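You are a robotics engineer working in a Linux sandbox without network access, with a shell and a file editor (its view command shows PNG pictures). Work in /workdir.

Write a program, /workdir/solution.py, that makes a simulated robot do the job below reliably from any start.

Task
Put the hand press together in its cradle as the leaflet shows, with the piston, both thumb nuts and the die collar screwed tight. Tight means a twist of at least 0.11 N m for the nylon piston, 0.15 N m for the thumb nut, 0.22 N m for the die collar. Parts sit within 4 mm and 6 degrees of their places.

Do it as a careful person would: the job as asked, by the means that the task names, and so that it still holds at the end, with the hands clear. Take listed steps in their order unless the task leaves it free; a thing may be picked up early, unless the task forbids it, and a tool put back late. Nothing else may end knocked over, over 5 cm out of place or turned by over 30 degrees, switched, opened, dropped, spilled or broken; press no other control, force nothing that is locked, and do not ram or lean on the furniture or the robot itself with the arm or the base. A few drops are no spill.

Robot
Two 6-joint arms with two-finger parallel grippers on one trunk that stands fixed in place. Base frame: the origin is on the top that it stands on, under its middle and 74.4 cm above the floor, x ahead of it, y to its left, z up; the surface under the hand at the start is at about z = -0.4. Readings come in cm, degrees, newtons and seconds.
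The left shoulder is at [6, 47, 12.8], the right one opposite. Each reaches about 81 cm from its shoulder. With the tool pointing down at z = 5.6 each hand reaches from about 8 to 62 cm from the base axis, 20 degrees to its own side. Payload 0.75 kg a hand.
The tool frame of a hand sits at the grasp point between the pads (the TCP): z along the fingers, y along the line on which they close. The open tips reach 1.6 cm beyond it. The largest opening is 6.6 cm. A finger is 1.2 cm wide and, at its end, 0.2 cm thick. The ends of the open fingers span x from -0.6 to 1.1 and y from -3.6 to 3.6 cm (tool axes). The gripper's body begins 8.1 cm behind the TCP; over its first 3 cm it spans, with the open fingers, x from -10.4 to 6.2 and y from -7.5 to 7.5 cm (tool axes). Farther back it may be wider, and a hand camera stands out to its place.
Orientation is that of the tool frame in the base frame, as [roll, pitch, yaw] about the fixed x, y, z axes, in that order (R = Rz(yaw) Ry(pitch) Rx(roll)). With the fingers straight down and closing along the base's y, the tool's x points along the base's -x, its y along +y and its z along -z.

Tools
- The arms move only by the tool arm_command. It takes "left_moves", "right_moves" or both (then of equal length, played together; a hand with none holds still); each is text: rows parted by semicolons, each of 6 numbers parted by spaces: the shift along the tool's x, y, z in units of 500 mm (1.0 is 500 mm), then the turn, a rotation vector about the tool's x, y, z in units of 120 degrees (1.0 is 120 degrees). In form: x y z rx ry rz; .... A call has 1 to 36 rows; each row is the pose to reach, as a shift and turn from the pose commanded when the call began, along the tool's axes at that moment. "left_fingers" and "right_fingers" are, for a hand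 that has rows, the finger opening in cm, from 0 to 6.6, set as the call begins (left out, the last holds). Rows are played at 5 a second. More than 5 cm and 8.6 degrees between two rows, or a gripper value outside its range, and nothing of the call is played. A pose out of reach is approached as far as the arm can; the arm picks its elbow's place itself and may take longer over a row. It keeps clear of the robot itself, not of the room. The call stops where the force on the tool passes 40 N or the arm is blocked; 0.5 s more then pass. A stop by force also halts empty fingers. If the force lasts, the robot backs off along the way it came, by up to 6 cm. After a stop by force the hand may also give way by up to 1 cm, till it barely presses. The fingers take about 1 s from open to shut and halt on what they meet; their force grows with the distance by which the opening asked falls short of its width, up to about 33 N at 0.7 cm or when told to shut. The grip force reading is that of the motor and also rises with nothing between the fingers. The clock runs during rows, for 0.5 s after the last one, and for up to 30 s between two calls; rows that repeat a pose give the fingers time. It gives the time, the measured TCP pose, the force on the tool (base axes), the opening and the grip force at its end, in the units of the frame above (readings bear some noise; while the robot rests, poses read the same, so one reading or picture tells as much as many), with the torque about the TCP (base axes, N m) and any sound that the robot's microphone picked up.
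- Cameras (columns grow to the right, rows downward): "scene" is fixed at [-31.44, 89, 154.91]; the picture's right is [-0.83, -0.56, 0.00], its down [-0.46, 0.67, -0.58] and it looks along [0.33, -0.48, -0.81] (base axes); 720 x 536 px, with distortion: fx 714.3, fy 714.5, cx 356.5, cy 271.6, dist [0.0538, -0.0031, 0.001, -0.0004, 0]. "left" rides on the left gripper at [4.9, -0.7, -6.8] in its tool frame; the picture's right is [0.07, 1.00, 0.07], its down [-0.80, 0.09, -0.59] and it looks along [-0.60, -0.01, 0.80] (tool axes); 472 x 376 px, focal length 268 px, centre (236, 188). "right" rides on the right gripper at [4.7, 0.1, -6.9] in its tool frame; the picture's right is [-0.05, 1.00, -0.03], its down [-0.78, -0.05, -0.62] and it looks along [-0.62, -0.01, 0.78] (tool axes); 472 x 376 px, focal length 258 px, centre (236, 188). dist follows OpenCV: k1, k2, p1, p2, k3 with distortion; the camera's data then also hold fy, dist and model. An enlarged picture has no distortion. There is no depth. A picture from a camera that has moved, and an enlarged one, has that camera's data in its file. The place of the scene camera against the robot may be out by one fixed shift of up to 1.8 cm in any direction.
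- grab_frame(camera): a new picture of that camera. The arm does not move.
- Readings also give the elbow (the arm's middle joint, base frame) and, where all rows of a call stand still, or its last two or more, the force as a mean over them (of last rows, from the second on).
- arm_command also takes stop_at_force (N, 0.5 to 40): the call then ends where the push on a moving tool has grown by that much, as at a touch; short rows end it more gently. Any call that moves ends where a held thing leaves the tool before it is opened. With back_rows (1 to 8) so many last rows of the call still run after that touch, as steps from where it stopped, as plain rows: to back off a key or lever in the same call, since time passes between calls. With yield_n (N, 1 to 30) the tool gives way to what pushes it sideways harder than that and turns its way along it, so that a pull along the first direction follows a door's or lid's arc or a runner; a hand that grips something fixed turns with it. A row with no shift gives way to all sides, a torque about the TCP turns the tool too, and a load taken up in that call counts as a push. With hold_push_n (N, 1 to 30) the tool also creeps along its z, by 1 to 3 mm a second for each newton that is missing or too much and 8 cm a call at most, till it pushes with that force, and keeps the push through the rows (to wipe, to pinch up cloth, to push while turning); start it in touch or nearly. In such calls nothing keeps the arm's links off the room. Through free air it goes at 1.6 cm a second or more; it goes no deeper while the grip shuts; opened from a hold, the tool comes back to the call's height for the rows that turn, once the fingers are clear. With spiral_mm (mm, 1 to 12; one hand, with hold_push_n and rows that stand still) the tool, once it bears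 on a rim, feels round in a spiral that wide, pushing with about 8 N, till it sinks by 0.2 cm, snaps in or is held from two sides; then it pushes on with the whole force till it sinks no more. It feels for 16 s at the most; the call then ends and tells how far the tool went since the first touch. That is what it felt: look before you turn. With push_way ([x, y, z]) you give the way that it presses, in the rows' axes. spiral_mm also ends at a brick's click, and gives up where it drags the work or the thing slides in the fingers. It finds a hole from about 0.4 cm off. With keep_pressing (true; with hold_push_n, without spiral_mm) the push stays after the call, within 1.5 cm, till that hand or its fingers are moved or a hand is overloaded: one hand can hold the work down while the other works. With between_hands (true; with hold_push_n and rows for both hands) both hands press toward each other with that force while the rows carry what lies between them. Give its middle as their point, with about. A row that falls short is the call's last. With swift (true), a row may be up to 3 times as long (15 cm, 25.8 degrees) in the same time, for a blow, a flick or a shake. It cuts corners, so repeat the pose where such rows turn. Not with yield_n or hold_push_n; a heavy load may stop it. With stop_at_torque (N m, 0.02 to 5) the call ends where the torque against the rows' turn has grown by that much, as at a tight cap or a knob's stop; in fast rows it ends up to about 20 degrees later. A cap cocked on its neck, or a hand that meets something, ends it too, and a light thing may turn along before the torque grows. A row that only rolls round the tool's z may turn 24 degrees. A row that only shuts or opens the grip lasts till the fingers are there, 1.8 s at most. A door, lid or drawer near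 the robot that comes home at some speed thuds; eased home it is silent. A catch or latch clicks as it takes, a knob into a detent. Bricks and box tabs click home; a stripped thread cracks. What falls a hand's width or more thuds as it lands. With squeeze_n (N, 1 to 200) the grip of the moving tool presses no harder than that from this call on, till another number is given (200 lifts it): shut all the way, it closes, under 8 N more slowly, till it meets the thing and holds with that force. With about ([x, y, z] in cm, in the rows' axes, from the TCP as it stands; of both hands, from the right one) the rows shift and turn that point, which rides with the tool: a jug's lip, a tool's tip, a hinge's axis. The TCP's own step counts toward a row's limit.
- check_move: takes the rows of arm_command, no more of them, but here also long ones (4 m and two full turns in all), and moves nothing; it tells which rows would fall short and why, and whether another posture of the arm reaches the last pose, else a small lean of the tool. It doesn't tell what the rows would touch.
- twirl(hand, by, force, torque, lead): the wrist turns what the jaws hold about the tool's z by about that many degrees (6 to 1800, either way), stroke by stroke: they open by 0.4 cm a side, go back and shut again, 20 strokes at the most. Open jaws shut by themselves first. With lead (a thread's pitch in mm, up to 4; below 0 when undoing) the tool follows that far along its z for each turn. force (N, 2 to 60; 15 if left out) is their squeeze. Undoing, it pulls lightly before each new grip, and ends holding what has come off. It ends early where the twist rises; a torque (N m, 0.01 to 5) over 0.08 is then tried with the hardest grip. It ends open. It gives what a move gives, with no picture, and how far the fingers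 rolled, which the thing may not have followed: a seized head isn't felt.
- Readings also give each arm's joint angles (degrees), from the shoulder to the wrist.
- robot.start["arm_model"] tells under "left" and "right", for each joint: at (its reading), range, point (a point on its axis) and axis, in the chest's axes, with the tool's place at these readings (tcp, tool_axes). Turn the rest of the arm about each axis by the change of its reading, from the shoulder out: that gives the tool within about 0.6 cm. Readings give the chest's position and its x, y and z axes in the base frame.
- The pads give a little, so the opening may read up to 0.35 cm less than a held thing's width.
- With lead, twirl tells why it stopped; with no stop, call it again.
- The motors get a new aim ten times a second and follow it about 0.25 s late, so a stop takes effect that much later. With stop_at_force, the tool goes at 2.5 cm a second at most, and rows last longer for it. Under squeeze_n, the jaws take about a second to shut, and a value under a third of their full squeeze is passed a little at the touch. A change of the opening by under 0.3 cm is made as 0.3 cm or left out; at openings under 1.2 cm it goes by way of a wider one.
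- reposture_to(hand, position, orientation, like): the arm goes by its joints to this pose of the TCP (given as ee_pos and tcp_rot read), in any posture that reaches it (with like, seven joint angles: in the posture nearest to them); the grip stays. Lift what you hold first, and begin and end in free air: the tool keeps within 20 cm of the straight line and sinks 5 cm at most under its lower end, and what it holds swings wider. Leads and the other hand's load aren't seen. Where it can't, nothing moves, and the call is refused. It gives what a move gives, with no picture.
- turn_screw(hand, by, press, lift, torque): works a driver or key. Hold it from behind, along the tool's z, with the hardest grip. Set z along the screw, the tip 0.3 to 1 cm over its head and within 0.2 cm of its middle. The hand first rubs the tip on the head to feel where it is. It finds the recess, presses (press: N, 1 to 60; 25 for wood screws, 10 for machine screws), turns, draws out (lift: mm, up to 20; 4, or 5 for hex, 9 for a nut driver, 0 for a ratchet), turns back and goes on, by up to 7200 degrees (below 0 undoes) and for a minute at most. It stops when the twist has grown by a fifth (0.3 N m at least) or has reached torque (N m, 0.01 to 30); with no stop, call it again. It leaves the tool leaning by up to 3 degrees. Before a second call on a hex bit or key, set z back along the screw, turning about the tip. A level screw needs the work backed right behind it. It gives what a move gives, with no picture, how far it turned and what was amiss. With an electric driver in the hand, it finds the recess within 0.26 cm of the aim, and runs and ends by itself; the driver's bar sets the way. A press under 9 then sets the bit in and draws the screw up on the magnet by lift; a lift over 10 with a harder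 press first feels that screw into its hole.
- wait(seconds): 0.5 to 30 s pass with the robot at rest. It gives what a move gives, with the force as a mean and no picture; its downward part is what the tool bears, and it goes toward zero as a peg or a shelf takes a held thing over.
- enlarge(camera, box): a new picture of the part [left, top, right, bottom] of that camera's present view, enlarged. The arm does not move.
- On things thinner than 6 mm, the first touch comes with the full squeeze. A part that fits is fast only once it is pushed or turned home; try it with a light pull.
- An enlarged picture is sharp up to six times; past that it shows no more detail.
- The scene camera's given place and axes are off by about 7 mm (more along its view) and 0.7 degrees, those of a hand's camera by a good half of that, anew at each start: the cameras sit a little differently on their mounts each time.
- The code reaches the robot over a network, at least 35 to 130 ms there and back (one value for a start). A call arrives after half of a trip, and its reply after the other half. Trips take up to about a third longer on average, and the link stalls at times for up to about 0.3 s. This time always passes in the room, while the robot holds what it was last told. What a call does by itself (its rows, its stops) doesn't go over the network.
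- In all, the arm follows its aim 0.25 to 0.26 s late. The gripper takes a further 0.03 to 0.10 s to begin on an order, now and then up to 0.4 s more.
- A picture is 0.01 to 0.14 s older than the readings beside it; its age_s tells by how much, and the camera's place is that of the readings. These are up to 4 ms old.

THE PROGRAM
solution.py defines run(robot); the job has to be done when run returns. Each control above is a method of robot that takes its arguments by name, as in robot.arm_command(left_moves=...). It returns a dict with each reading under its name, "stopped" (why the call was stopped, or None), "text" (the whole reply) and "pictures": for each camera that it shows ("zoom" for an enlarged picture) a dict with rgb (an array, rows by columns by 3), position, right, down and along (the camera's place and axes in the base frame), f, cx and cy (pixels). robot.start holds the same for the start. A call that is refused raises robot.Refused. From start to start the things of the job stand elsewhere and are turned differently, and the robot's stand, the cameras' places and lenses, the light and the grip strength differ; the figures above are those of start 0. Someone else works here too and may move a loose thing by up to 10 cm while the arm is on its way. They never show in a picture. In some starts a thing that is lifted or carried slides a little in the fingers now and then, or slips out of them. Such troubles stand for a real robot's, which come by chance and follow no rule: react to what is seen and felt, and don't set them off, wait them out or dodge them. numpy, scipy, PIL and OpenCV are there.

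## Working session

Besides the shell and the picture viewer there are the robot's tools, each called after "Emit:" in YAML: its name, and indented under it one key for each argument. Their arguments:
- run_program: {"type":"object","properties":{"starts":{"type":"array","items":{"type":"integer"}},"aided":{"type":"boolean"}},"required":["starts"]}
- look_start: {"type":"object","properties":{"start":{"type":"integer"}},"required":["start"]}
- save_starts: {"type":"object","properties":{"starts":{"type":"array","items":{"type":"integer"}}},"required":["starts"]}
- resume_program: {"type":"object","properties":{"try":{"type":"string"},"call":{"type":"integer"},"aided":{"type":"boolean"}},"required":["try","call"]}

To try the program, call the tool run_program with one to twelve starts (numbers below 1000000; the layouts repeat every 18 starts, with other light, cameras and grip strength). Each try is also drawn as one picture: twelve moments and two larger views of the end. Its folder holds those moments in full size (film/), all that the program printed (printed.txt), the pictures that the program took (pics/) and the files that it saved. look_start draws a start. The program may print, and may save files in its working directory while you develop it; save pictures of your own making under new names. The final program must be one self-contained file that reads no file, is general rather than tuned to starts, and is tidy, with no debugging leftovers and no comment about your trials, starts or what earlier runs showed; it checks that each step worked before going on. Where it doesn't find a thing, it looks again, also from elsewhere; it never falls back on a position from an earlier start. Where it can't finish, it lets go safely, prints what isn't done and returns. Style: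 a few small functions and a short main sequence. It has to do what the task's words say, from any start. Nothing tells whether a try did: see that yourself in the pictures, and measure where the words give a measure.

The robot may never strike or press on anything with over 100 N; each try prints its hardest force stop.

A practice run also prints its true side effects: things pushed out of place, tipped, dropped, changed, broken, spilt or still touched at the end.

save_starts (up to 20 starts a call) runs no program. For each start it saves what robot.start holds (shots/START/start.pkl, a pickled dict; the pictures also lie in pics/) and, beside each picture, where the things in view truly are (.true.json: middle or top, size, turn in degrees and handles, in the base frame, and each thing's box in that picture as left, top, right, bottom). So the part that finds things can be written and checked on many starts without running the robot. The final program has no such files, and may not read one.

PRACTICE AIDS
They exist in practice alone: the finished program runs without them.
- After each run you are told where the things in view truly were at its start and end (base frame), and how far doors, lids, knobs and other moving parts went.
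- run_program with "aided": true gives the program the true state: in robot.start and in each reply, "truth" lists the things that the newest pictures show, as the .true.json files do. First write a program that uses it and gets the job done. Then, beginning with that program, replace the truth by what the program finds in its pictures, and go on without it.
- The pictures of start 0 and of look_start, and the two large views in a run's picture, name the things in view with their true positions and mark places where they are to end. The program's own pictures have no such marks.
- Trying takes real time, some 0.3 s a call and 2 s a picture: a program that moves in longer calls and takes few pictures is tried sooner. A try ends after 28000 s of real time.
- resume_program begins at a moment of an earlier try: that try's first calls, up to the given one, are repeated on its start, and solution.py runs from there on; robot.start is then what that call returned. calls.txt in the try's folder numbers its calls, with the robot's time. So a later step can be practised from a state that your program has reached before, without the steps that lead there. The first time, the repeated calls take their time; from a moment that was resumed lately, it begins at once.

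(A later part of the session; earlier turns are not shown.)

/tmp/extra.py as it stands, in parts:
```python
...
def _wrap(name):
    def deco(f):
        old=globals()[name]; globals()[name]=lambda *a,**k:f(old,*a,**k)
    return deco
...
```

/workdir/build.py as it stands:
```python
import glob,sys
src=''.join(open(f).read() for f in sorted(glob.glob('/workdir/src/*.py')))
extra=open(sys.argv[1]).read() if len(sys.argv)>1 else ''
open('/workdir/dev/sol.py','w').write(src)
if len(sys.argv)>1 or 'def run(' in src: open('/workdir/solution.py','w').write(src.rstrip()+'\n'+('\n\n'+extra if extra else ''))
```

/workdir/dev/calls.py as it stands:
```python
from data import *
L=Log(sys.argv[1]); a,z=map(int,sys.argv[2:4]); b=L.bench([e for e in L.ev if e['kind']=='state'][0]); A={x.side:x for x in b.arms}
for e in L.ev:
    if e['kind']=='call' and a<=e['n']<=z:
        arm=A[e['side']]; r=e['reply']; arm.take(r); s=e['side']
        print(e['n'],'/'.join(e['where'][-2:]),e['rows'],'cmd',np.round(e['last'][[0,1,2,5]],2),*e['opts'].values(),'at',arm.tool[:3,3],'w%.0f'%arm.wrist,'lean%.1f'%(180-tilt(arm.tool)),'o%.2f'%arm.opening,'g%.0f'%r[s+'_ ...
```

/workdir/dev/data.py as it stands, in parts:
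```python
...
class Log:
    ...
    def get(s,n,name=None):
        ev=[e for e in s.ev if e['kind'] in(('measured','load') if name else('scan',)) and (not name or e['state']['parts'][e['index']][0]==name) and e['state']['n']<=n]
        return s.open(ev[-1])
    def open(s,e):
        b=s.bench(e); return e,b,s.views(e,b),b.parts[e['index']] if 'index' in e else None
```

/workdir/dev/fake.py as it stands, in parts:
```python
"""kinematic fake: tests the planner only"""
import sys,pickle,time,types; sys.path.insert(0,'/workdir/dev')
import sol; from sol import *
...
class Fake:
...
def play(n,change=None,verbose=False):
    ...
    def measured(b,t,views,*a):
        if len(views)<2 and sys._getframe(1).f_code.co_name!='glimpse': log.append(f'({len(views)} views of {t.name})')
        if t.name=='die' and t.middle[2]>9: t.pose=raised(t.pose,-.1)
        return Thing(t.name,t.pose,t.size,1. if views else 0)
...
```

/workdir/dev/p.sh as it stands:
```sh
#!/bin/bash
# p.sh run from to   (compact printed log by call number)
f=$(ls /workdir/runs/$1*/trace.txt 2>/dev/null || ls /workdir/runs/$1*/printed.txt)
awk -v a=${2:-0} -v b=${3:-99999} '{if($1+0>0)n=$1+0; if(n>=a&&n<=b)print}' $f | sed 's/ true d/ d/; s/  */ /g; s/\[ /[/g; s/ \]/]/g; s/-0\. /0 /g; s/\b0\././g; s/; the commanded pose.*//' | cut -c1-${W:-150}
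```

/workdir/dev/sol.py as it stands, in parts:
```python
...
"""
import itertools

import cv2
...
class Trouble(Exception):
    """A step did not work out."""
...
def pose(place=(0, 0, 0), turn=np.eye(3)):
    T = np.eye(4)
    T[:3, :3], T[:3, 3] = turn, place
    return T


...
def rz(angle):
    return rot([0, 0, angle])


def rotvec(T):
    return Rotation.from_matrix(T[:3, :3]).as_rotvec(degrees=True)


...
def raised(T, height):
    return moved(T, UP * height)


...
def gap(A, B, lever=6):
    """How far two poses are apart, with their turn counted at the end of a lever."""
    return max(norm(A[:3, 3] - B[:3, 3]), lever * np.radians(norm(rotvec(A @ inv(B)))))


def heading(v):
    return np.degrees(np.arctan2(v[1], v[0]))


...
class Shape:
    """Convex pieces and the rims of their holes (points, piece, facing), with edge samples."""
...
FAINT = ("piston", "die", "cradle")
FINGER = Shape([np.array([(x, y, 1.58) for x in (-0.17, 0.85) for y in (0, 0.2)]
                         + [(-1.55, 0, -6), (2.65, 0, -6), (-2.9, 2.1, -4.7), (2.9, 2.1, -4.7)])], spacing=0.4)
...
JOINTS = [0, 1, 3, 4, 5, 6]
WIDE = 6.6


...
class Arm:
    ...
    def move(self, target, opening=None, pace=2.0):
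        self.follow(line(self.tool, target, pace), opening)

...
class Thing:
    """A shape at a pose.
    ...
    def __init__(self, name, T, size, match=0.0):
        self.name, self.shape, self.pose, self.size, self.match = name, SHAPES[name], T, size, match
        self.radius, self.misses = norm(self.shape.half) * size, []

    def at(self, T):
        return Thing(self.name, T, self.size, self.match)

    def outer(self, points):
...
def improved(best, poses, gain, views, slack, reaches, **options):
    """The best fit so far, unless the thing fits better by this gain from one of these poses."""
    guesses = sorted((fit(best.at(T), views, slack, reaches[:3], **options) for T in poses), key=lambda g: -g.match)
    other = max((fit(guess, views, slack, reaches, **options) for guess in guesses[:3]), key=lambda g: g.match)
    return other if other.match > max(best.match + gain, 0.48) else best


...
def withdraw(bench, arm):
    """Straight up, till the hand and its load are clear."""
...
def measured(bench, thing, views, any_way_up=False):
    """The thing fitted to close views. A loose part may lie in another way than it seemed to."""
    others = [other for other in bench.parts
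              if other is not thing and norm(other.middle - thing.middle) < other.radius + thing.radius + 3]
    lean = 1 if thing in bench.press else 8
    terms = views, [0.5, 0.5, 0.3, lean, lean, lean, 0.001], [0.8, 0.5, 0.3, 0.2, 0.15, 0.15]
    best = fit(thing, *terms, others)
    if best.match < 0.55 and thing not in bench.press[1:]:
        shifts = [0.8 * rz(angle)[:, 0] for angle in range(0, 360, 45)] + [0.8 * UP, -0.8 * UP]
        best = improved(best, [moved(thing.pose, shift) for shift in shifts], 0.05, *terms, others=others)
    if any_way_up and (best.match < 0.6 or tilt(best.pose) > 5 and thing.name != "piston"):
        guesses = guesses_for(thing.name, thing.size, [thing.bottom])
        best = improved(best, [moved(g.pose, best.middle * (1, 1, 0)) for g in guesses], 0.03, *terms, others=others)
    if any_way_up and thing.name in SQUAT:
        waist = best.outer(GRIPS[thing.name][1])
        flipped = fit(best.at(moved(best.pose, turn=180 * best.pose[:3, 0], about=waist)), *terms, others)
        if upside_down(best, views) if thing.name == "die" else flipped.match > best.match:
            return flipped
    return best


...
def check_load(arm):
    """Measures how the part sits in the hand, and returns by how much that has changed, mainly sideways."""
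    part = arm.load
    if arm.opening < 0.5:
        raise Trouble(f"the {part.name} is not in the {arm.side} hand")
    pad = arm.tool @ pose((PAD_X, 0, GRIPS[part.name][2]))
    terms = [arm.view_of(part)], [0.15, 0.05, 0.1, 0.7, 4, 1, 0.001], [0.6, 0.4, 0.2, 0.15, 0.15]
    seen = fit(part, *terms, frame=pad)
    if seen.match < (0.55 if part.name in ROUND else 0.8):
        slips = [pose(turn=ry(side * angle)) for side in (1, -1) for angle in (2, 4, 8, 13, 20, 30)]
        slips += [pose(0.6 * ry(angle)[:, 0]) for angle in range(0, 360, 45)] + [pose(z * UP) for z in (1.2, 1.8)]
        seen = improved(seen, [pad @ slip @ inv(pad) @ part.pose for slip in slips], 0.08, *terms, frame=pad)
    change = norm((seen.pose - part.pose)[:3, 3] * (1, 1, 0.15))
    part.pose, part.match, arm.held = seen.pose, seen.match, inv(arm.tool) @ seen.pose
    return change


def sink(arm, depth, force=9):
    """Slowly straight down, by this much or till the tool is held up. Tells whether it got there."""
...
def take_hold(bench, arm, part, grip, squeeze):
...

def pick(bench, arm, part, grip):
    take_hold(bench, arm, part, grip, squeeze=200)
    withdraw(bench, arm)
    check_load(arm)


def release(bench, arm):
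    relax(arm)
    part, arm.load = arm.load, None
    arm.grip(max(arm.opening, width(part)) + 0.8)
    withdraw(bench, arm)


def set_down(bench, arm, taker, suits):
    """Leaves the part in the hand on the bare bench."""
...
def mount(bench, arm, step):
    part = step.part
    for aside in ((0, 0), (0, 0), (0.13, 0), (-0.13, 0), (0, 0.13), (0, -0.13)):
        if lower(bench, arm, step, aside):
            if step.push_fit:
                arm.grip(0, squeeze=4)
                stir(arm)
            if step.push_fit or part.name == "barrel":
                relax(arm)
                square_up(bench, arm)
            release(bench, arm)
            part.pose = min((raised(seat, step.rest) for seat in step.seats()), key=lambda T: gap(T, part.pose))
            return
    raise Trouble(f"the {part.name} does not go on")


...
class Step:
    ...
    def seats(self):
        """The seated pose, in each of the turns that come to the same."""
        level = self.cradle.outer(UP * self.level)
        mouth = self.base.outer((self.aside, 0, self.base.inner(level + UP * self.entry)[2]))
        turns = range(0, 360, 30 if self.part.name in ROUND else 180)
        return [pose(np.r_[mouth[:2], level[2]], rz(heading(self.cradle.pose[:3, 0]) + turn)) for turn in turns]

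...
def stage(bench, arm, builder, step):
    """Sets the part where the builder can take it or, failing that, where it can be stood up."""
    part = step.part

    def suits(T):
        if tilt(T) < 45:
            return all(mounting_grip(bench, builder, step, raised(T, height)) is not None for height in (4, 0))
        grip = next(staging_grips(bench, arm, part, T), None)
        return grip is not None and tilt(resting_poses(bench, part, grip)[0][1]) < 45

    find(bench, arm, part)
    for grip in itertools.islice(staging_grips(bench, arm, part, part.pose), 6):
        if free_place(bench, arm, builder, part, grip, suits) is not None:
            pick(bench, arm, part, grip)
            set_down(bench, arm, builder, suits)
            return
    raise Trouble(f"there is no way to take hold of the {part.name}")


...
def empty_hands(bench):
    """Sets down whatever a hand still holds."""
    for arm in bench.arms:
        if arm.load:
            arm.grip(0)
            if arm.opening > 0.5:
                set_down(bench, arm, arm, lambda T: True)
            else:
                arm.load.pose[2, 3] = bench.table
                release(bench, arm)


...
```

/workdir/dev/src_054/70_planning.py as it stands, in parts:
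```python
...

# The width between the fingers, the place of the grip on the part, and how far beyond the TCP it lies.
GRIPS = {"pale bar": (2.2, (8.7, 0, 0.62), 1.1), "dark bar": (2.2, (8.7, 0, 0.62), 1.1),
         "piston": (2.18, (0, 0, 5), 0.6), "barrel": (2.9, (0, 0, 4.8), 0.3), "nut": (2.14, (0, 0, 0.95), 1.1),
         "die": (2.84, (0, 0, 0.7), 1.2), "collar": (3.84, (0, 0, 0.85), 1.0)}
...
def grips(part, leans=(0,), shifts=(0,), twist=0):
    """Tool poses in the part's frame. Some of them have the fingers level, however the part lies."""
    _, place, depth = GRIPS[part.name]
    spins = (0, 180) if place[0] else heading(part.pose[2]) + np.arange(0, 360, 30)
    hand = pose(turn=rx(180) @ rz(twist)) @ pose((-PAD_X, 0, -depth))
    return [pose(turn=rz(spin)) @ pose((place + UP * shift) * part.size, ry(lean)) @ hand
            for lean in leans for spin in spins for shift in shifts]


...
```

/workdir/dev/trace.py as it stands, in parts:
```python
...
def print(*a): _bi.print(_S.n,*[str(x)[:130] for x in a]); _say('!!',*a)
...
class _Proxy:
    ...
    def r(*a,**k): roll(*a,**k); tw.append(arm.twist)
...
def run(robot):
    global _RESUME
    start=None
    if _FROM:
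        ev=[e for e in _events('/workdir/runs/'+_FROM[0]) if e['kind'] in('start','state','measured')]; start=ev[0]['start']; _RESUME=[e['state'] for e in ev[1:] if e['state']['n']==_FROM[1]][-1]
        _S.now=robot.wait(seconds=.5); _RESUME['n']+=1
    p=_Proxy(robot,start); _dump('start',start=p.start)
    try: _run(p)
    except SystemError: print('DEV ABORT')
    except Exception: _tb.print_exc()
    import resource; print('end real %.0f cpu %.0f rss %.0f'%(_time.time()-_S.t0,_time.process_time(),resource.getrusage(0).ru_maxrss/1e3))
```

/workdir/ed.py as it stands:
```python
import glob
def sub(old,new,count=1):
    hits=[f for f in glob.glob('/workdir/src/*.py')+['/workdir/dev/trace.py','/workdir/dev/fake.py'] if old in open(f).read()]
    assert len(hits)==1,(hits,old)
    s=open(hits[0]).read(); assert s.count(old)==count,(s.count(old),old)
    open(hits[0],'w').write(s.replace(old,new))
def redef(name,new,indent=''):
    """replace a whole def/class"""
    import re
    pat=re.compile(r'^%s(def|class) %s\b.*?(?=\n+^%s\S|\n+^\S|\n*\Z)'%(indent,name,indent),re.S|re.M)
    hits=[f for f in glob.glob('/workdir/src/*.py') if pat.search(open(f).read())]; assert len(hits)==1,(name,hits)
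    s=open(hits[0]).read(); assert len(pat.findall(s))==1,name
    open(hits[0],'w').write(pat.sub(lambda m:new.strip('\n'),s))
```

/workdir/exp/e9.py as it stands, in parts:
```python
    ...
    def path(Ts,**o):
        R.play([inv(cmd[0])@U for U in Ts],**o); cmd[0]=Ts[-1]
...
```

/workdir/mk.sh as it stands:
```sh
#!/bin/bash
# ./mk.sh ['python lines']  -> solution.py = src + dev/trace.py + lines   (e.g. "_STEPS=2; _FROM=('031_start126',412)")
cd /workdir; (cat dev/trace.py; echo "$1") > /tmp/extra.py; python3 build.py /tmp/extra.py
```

```bash
cd /workdir && grep -n "GRIPS\|opening [<>]" src/*.py dev/trace.py dev/fake.py | cut -c1-170 && cat > /tmp/e2.py <<'E'
import sys,re,glob; sys.path.insert(0,'/workdir')
from ed import *
old=open('/workdir/src/70_planning.py').read()
block=old[old.index('# The width between the fingers'):old.index('PAD_X = ')]
sub(block,'')
sub('FINGER = Shape(', block+'''MIDDLE_GRIPS = {"pale bar": (0.64, (0, 0, 2), 1.1), "dark bar": (1.77, (0, 2.32, 0.85), 1.1)}
FINGER = Shape(''')
for f in glob.glob('/workdir/src/*.py')+['/workdir/dev/trace.py']:
    s=open(f).read(); t=re.sub(r'GRIPS\[([a-z.]+)\.name\]',r'\1.hold',s)
    if s!=t: open(f,'w').write(t)
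sub('''        self.radius, self.misses = norm(self.shape.half) * size, []

    def at(self, T):
        return Thing(self.name, T, self.size, self.match)
''','''        self.radius, self.misses, self.hold = norm(self.shape.half) * size, [], GRIPS.get(name)

    def at(self, T):
        twin = copy.copy(self)
        twin.pose = T
        return twin
''')
sub("import itertools\n","import copy\nimport itertools\n")
sub("(0, 180) if place[0] else","(0, 180) if part.name in MIDDLE_GRIPS else")
sub("    if arm.opening < 0.5:","    if arm.opening < EMPTY:")
sub("            if arm.opening > 0.5:","            if arm.opening > EMPTY:")
sub("WIDE = 6.6\n","WIDE, EMPTY = 6.6, 0.2\n")
redef('pick','''
def pick(bench, arm, part, grip):
    """Lifts the part. A bar that tips in the fingers is put back, to be taken at its middle instead."""
    take_hold(bench, arm, part, grip, squeeze=200)
    tool, held = arm.tool, arm.held
    arm.move(raised(tool, 3), pace=0.8)
    withdraw(bench, arm)
    check_load(arm)
    if MIDDLE_GRIPS.get(part.name, part.hold) != part.hold and abs(rotvec(arm.held @ inv(held))[1]) > 1.6:
        sink(arm, (arm.tool - tool)[2, 3])
        release(bench, arm)
        part.pose, part.hold = tool @ held, MIDDLE_GRIPS[part.name]
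        raise Trouble(f"the {part.name} tips in the fingers")
''')
sub('''            part.pose = min((raised(seat, step.rest) for seat in step.seats()), key=lambda T: gap(T, part.pose))
''','''            part.pose = min((raised(seat, step.rest) for seat in step.seats()), key=lambda T: gap(T, part.pose))
            part.hold = GRIPS[part.name]
''')
sub('''    if any_way_up and (best.match < 0.6''','''    if best.match < 0.55 and thing.name == "barrel":
        best = improved(best, [thing.pose @ pose(turn=rz(turn)) for turn in range(15, 180, 15)], 0.05, *terms, others=others)
    if any_way_up and (best.match < 0.6''')
E
python3 /tmp/e2.py && python3 build.py && grep -n "\.hold" src/*.py | cut -c1-170; cat dev/fakeall.sh; cat > dev/t_mid.py <<'E'
import sys; sys.path.insert(0,'/workdir/dev')
import fake,sol; from sol import *
def change(th,z):
    for t in th:
        if t.name in MIDDLE_GRIPS: t.hold=MIDDLE_GRIPS[t.name]
ls=sol.leaflet_steps; sol.leaflet_steps=lambda b:ls(b)[:4]
for n in map(int,sys.argv[1:]): fake.play(108+n,change)
E
(python3 dev/t_mid.py 0 1 2 3 4 5 6 7 8 > /tmp/m1.txt 2>&1 & python3 dev/t_mid.py 9 10 11 12 13 14 15 16 17 > /tmp/m2.txt 2>&1; wait; cat /tmp/m1.txt /tmp/m2.txt | cut -c1-250 | uniq)
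cd dev; python3 - <<'E'
from data import *
L=Log('054_start317')
for n in (855,876):
    e,b,v,th=L.get(n,'barrel'); r=measured(b,th,v); print(r.match,heading(r.pose[:3,0]),r.middle)
E
```

```text
src/60_moving.py:96:    if abs(joints - arm.joints)[:5].max() < 3 and arm.opening > WIDE - 0.3:
src/65_looking.py:105:        waist = best.outer(GRIPS[thing.name][1])
src/70_planning.py:4:GRIPS = {"pale bar": (2.2, (8.7, 0, 0.62), 1.1), "dark bar": (2.2, (8.7, 0, 0.62), 1.1),
src/70_planning.py:12:    return GRIPS[part.name][0] * part.size
src/70_planning.py:17:    _, place, depth = GRIPS[part.name]
src/75_handling.py:6:    if arm.opening < 0.5:
src/75_handling.py:8:    pad = arm.tool @ pose((PAD_X, 0, GRIPS[part.name][2]))
src/75_handling.py:60:    tool, pad = part.pose @ grip, (PAD_X, 0, GRIPS[part.name][2])
src/75_handling.py:216:    part, place = step.part, GRIPS[step.part.name][1]
src/75_handling.py:227:    part, (_, place, depth) = step.part, GRIPS[step.part.name]
src/80_assembly.py:114:            if arm.opening > 0.5:
dev/trace.py:123:        _S.quiet=False; p=GRIPS[step.part.name][1]; _say('      stroke h%.2f m%.2f'%(h,_S.seen.match),_S.seen.outer(p),apply(inv(arm.tool),_S.seen.outer(
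src/50_fitting.py:14:        self.radius, self.misses, self.hold = norm(self.shape.half) * size, [], GRIPS.get(name)
src/65_looking.py:107:        waist = best.outer(thing.hold[1])
src/70_planning.py:8:    return part.hold[0] * part.size
src/70_planning.py:13:    _, place, depth = part.hold
src/75_handling.py:8:    pad = arm.tool @ pose((PAD_X, 0, part.hold[2]))
src/75_handling.py:60:    tool, pad = part.pose @ grip, (PAD_X, 0, part.hold[2])
src/75_handling.py:83:    if MIDDLE_GRIPS.get(part.name, part.hold) != part.hold and abs(rotvec(arm.held @ inv(held))[1]) > 1.6:
src/75_handling.py:86:        part.pose, part.hold = tool @ held, MIDDLE_GRIPS[part.name]
src/75_handling.py:185:            part.hold = GRIPS[part.name]
src/75_handling.py:225:    part, place = step.part, step.part.hold[1]
src/75_handling.py:236:    part, (_, place, depth) = step.part, step.part.hold
cd /workdir; python3 build.py; cd dev; export OMP_NUM_THREADS=1; (python3 fake.py 0 1 2 3 4 5 6 7 8 2>&1| uniq > /tmp/a.txt &  python3 fake.py 9 10 11 12 13 14 15 16 17 2>&1| uniq > /tmp/b.txt; wait); cat /tmp/a.txt /tmp/b.txt | cut -c1-600
L0 t583 c288+0 cpu10 L:pale R:pist/45 s3.9 >(15,-27) R:pist R:barr L:dark OK
L1 t688 c346+17 cpu17 L:pale R:pist/45 s5.9 >(12,-9) L:pist s3.7 R:barr >(12,-0) L:barr L:dark OK
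L2 t672 c341+14 cpu13 L:pale >(12,-12) R:pale R:pist/55 >(24,-42) R:pist R:barr L:dark >(39,0) R:dark s5.6 OK
L3 t671 c338+6 cpu13 L:pale >(15,0) R:pale R:pist/65 >(21,-24) R:pist R:barr L:dark >(15,0) R:dark OK
L4 t676 c347+24 cpu15 L:pale >(12,-6) R:pale R:pist/65 >(24,-39) R:pist R:barr L:dark >(12,-6) R:dark OK
L5 t696 c346+18 cpu18 L:pale R:pist/65 s5.5 [room 0.5 [ 45.4 -32.9   4.8]->[14.7 -3.3  7.4]] >(15,-3) L:pist R:barr >(15,-0) L:barr L:dark OK
L6 t689 c353+24 cpu15 L:pale >(12,-6) R:pale R:pist/55 s5.1 >(24,-42) R:pist R:barr L:dark >(12,-6) R:dark OK
L7 t575 c283+2 cpu9 L:pale R:pist/55 s5.5 >(21,-30) R:pist R:barr L:dark OK
L8 t631 c317+16 cpu13 L:pale R:pist/55 >(12,-3) L:pist R:barr >(12,-0) L:barr L:dark OK
L9 t698 c352+16 cpu19 L:pale R:pist/90 >(45,-42)t90 R:pist/65 >(12,-6) L:pist R:barr >(12,-0) L:barr L:dark OK
L10 t632 c315+16 cpu16 L:pale R:pist/65 s7.5 >(15,-0) L:pist R:barr >(15,-0) L:barr L:dark OK
L11 t632 c312+10 cpu10 L:pale R:pist/55 >(18,-30) R:pist R:barr L:dark OK
L12 t668 c337+15 cpu16 L:pale R:pist/90 >(18,-30)t90 R:pist/65 >(18,-24) R:pist R:barr >(15,-0) L:barr L:dark OK
L13 t624 c312+14 cpu16 L:pale R:pist/45 s7.5 >(12,-3) L:pist R:barr >(15,-0) L:barr L:dark OK
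L14 t108 c50+0 cpu14 
    !! pale bar: there is no way to take hold of the pale bar 
    !! Stopped, as the pale bar could not be fitted. Not fitted: dark bar, pale bar, barrel, piston, collar, nut, nut, die.
L15 t733 c374+10 cpu15 L:pale >(15,0) R:pale R:pist/45 s4.1 >(15,-27) R:pist R:barr L:dark >(15,-3) R:dark OK
L16 t624 c316+16 cpu13 L:pale R:pist/55 s3.8 >(15,-3) L:pist R:barr >(15,-0) L:barr L:dark OK
L17 t692 c350+16 cpu16 L:pale R:pist/45 s3.4 >(33,-9) R:pist >(12,3) L:pist R:barr >(12,6) L:barr L:dark OK
0.7571896649568389 132.06162808085432 [27.2  -2.15 10.53]
0.7302845093906406 131.65162168183952 [27.27 -1.92 10.55]
```

```bash
cd /workdir && python3 - <<'E'
from ed import *
sub('''    raise Trouble(f"there is no way to take hold of the {part.name}")''','''    part.hold = GRIPS[part.name]
    raise Trouble(f"there is no way to take hold of the {part.name}")''')
E
./mk.sh "_STEPS=1; _TRIES=5; _FROM=('054_start317',657)"
```

```text
(no output)
```

Emit:
resume_program:
  try: "054_start317"
  call: 657
  aided: true

```text
start 317: the program ran to its end; ended at 1021 s after 276 calls; force stops 0; side effects: none; picture: runs/056_start317/film.png
truly, at the start (base frame, cm): pale press bar middle [23.7, 37.4, 3.0], turned 98.0 degrees; brass barrel middle [43.2, -22.7, 3.9], turned 85.0 degrees; dark press bar middle [34.4, 36.9, 2.3], turned 74.0 degrees; steel die middle [28.4, -34.7, 1.4], turned 85.0 degrees; nylon piston middle [37.7, -34.9, 2.1], turned -24.0 degrees; thumb nut middle [41.6, -45.0, 1.4], turned 143.0 degrees; thumb nut middle [29.2, -21.8, 1.4], turned 168.0 degrees; die collar middle [29.1, -45.0, 1.4], turned 143.0 degrees; press cradle middle [26.7, -2.1, 4.6], turned -87.0 degrees; hand press leaflet middle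 [58.6, 3.8, 13.0], turned -86.0 degrees; ribbed bar board middle [27.4, 37.2, 0.7], turned -95.0 degrees; brass parts board middle [35.6, -33.7, 1.0], turned -87.0 degrees
truly, at the end (base frame, cm): pale press bar middle [26.7, -2.0, 5.6], turned -87.0 degrees; brass barrel middle [26.7, -1.9, 10.4], turned 94.0 degrees; dark press bar middle [26.7, -1.9, 8.1], turned 93.0 degrees; steel die middle [28.4, -34.7, 1.4], turned 85.0 degrees; nylon piston middle [26.7, -2.0, 9.2], turned -41.0 degrees; thumb nut middle [41.6, -45.0, 1.4], turned 143.0 degrees; die collar middle [29.1, -45.0, 1.4], turned 143.0 degrees; press cradle middle [26.7, -2.1, 4.6], turned -87.0 degrees; ribbed bar board middle [27.4, 37.2, 0.7], turned -95.0 degrees; hand press leaflet middle [58.6, 3.8, 13.0], turned -86.0 degrees; brass parts board middle [35.6, -33.7, 1.0], turned -87.0 degrees
726 dark bar: the dark bar tips in the fingers
933 DEV ABORT
933 end real 380 cpu 6 rss 174
```

```bash
cd /workdir && W=190 dev/p.sh 056_start317 690 940 | grep -v "stroke\|cradle"; python3 dev/calls.py 056_start317 790 835 | cut -c1-150
```

```text
 693 778 see l dark bar 3 m0.78 at [34.35 37.17 2.55] moved [.03 -.01 .06] tilt .2 d[0 .3 .2] tilt 0 yaw 74.0
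 693 778 pick left dark bar lean 0 strain .4
 699 797 home 1 [.06 .06 -.13] [.1 -.1 .1] elbow 124
 703 797 see l dark bar 1 m0.89 at [34.38 37.24 2.48] moved [.03 .07 -.07] tilt .2 d[0 .3 .2] tilt 0 yaw 74.0
 710 805 sink 2.67 True [.12 -.01 -2.75] push 4
 716 809 hand dark bar m0.88 open .20 shift [.14 .05 .94] turn [-.1 5.5 -.3] d[.1 .4 .2] tilt 6 yaw 74.0
 724 819 sink 2.03 True [.49 -.01 -2.01] push 4
 726 822 !! dark bar: the dark bar tips in the fingers
 726 822 attempt
 746 836 see l barrel 3 m0.80 at [27.17 -1.75 10.52] moved [0 0 .] tilt .4 d[.5 .2 .1] tilt 0 yaw 93.0
 746 836 straighten barrel -.1 -> -.1
 762 849 see l dark bar 3 m0.78 at [34.31 37.15 2.54] moved [-.2 .02 -.01] tilt .2 d[. .3 .2] tilt 0 yaw 74.0
 762 849 pick left dark bar lean 0 strain .3
 768 866 home 2 [.1 .06 .03] [0 -.8 -.3] elbow 131
 772 866 see l dark bar 1 m0.77 at [34.32 37.1 2.44] moved [.01 -.05 -.1] tilt .7 d[. .3 .1] tilt 0 yaw 74.0
 779 874 sink 2.83 True [-.1 -.04 -2.79] push 3
 785 878 hand dark bar m0.76 open -.17 shift [.01 .07 .06] turn [-.5 .1 .1] d[.1 .3 .2] tilt 1 yaw 74.0
 792 887 hand dark bar m0.86 open -.17 shift [-.05 .02 -.] turn [0 . -.] d[.4 .2 .] tilt 1 yaw 93.0
 801 905 home 3 [-.01 .04 -.08] [.6 .2 .2] elbow 46
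 805 905 hand dark bar m0.90 open -.17 shift [.03 . .01] turn [0 . .1] d[.5 .2 .1] tilt 1 yaw 94.0
 811 912 sink .66 True [.03 -.07 -.64] push 6
 815 912 hand dark bar m0.91 open -.17 shift [-.01 -.01 -.06] turn [-.1 . -.] d[.5 .2 .1] tilt 0 yaw 94.0
 815 912 lower dark bar True height 6.07
 817 921 stir [-.08 .09 .05] push -1
 821 921 hand dark bar m0.85 open -.12 shift [-.09 0 .07] turn [-.4 3.5 .2] d[.4 .2 .1] tilt 3 yaw 93.0
 852 943 see r dark bar 3 m0.80 at [27.23 -1.5 14.27] moved [-.13 -.03 -.29] tilt 2.7 d[.6 .5 .3] tilt 3 yaw 93.0
 852 943 begun dark bar [.02 .13 5.86] tilt 2.7 yaw .2
 852 943 straighten dark bar -.2 -> -.2
 857 959 home 1 [-.02 0 .02] [-.1 0 -.3] elbow 57
 900 1003 sink 6.68 False [.15 -.08 -6.39] push 29
 933 1021 see r dark bar 3 m0.79 at [27.27 -1.42 8.24] moved [.14 .08 -.01] tilt .3 d[.6 .5 .1] tilt 0 yaw 93.0
 933 1021 finish dark bar True [.06 . -.02] tilt .3 yaw .0
 933 1021 !! DEV ABORT
 933 1021 !! end real 380 cpu 6 rss 174
797 move/follow 6 cmd [ 0.16 -0.2   1.78 -0.13] at [24.74 -2.38 15.89] w15 lean1.3 o1.74 g21 F [  6 -16   4] tw0.04 
798 move/follow 4 cmd [ 0.    0.01 -0.41 -0.01] at [24.69 -2.26 15.88] w15 lean1.7 o1.74 g21 F [ 0  0 -6] tw-0.00 
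799 home_in/follow 20 cmd [ 0. -0.  0. -0.] at [24.93 -2.3  16.37] w16 lean1.2 o1.74 g21 F [  6 -13   2] tw0.00 
800 home_in/follow 20 cmd [ 0.05 -0.24  0.05  0.09] at [24.72 -2.3  15.99] w15 lean1.0 o1.74 g20 F [  6 -16   3] tw-0.00 
801 home_in/follow 20 cmd [ 0.04 -0.08 -0.24  0.09] at [24.6  -2.24 16.23] w15 lean0.8 o1.74 g21 F [  7 -17   3] tw0.04 
806 sink/follow 3 cmd [-0.   -0.01  0.4   0.01] at [24.62 -2.24 15.91] w15 lean0.8 o1.74 g20 F [  5 -17   2] tw0.01 
807 sink/follow 3 cmd [-0.   -0.01  0.34  0.01] at [24.64 -2.27 15.77] w15 lean0.5 o1.74 g22 F [  6 -16   3] tw0.02 
808 sink/follow 2 cmd [ 0.   -0.    0.19  0.  ] at [24.62 -2.24 15.74] w15 lean0.4 o1.74 g21 F [ 3 -5  1] tw-0.02 
809 sink/follow 2 cmd [ 0.   -0.    0.16  0.  ] at [24.62 -2.27 15.68] w15 lean0.4 o1.74 g21 F [  5 -16   4] tw0.02 
810 sink/follow 2 cmd [ 0.   -0.    0.15  0.  ] at [24.62 -2.28 15.66] w15 lean0.4 o1.74 g22 F [  5 -14   5] tw0.04 
811 sink/follow 2 cmd [ 0.   -0.    0.15  0.  ] at [24.63 -2.31 15.59] w15 lean0.4 o1.74 g21 F [  4 -13   6] tw-0.01 
816 mount/grip 4 cmd [0. 0. 0. 0.] 4 0.0 at [24.58 -2.29 15.51] w15 lean0.6 o1.77 g6 F [  5 -15   5] tw0.02 
817 stir/follow 33 cmd [0. 0. 0. 0.] at [24.5  -2.2  15.56] w15 lean0.4 o1.79 g3 F [ 0  0 -1] tw0.02 
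822 release/grip 4 cmd [0. 0. 0. 0.] 200 2.709689321897007 at [24.53 -2.14 15.62] w15 lean0.4 o2.68 g0 F [-3  7 -4] tw-0.03 
823 move/follow 5 cmd [-0.04  0.06 -3.   -0.07] at [24.48 -2.13 19.18] w15 lean1.0 o2.68 g0 F [-1  0  0] tw-0.03 
824 go/travel 25 cmd [ 46.14   4.06  -7.71 -85.72] 6.6 at [24.07 44.04 25.7 ] w-9 lean1.1 o6.58 g0 F [ 4 -1  4] tw0.00 
825 go/travel 25 cmd [-8.77 34.98 -4.93 47.06] 6.6 at [32.21 -9.6  28.36] w101 lean0.5 o6.55 g0 F [-6 -9 -7] tw0.03 
826 go/travel 6 cmd [9.39 1.8  2.17 9.89] 6.6 at [27.24 -1.82 25.28] w120 lean0.9 o6.55 g0 F [ -4 -12  -6] tw0.01 
835 go/roll 8 cmd [   0.      0.      0.   -119.85] at [27.28 -1.82 25.14] w1 lean1.0 o6.55 g0 F [-3 -8 -5] tw-0.01 
```

```bash
cd /workdir && cat > exp/force_mid.py <<'E'
_TRIES=11
@_wrap('survey')
def _(old,b):
    old(b)
    if _os.getpid()//2%2:
        print('middle grips forced')
        for p in b.parts[1:3]: p.hold=MIDDLE_GRIPS[p.name]
E
./mk.sh "$(cat exp/force_mid.py)" && rm -rf dev/src_057 && cp -r src dev/src_057
```

```text
(no output)
```

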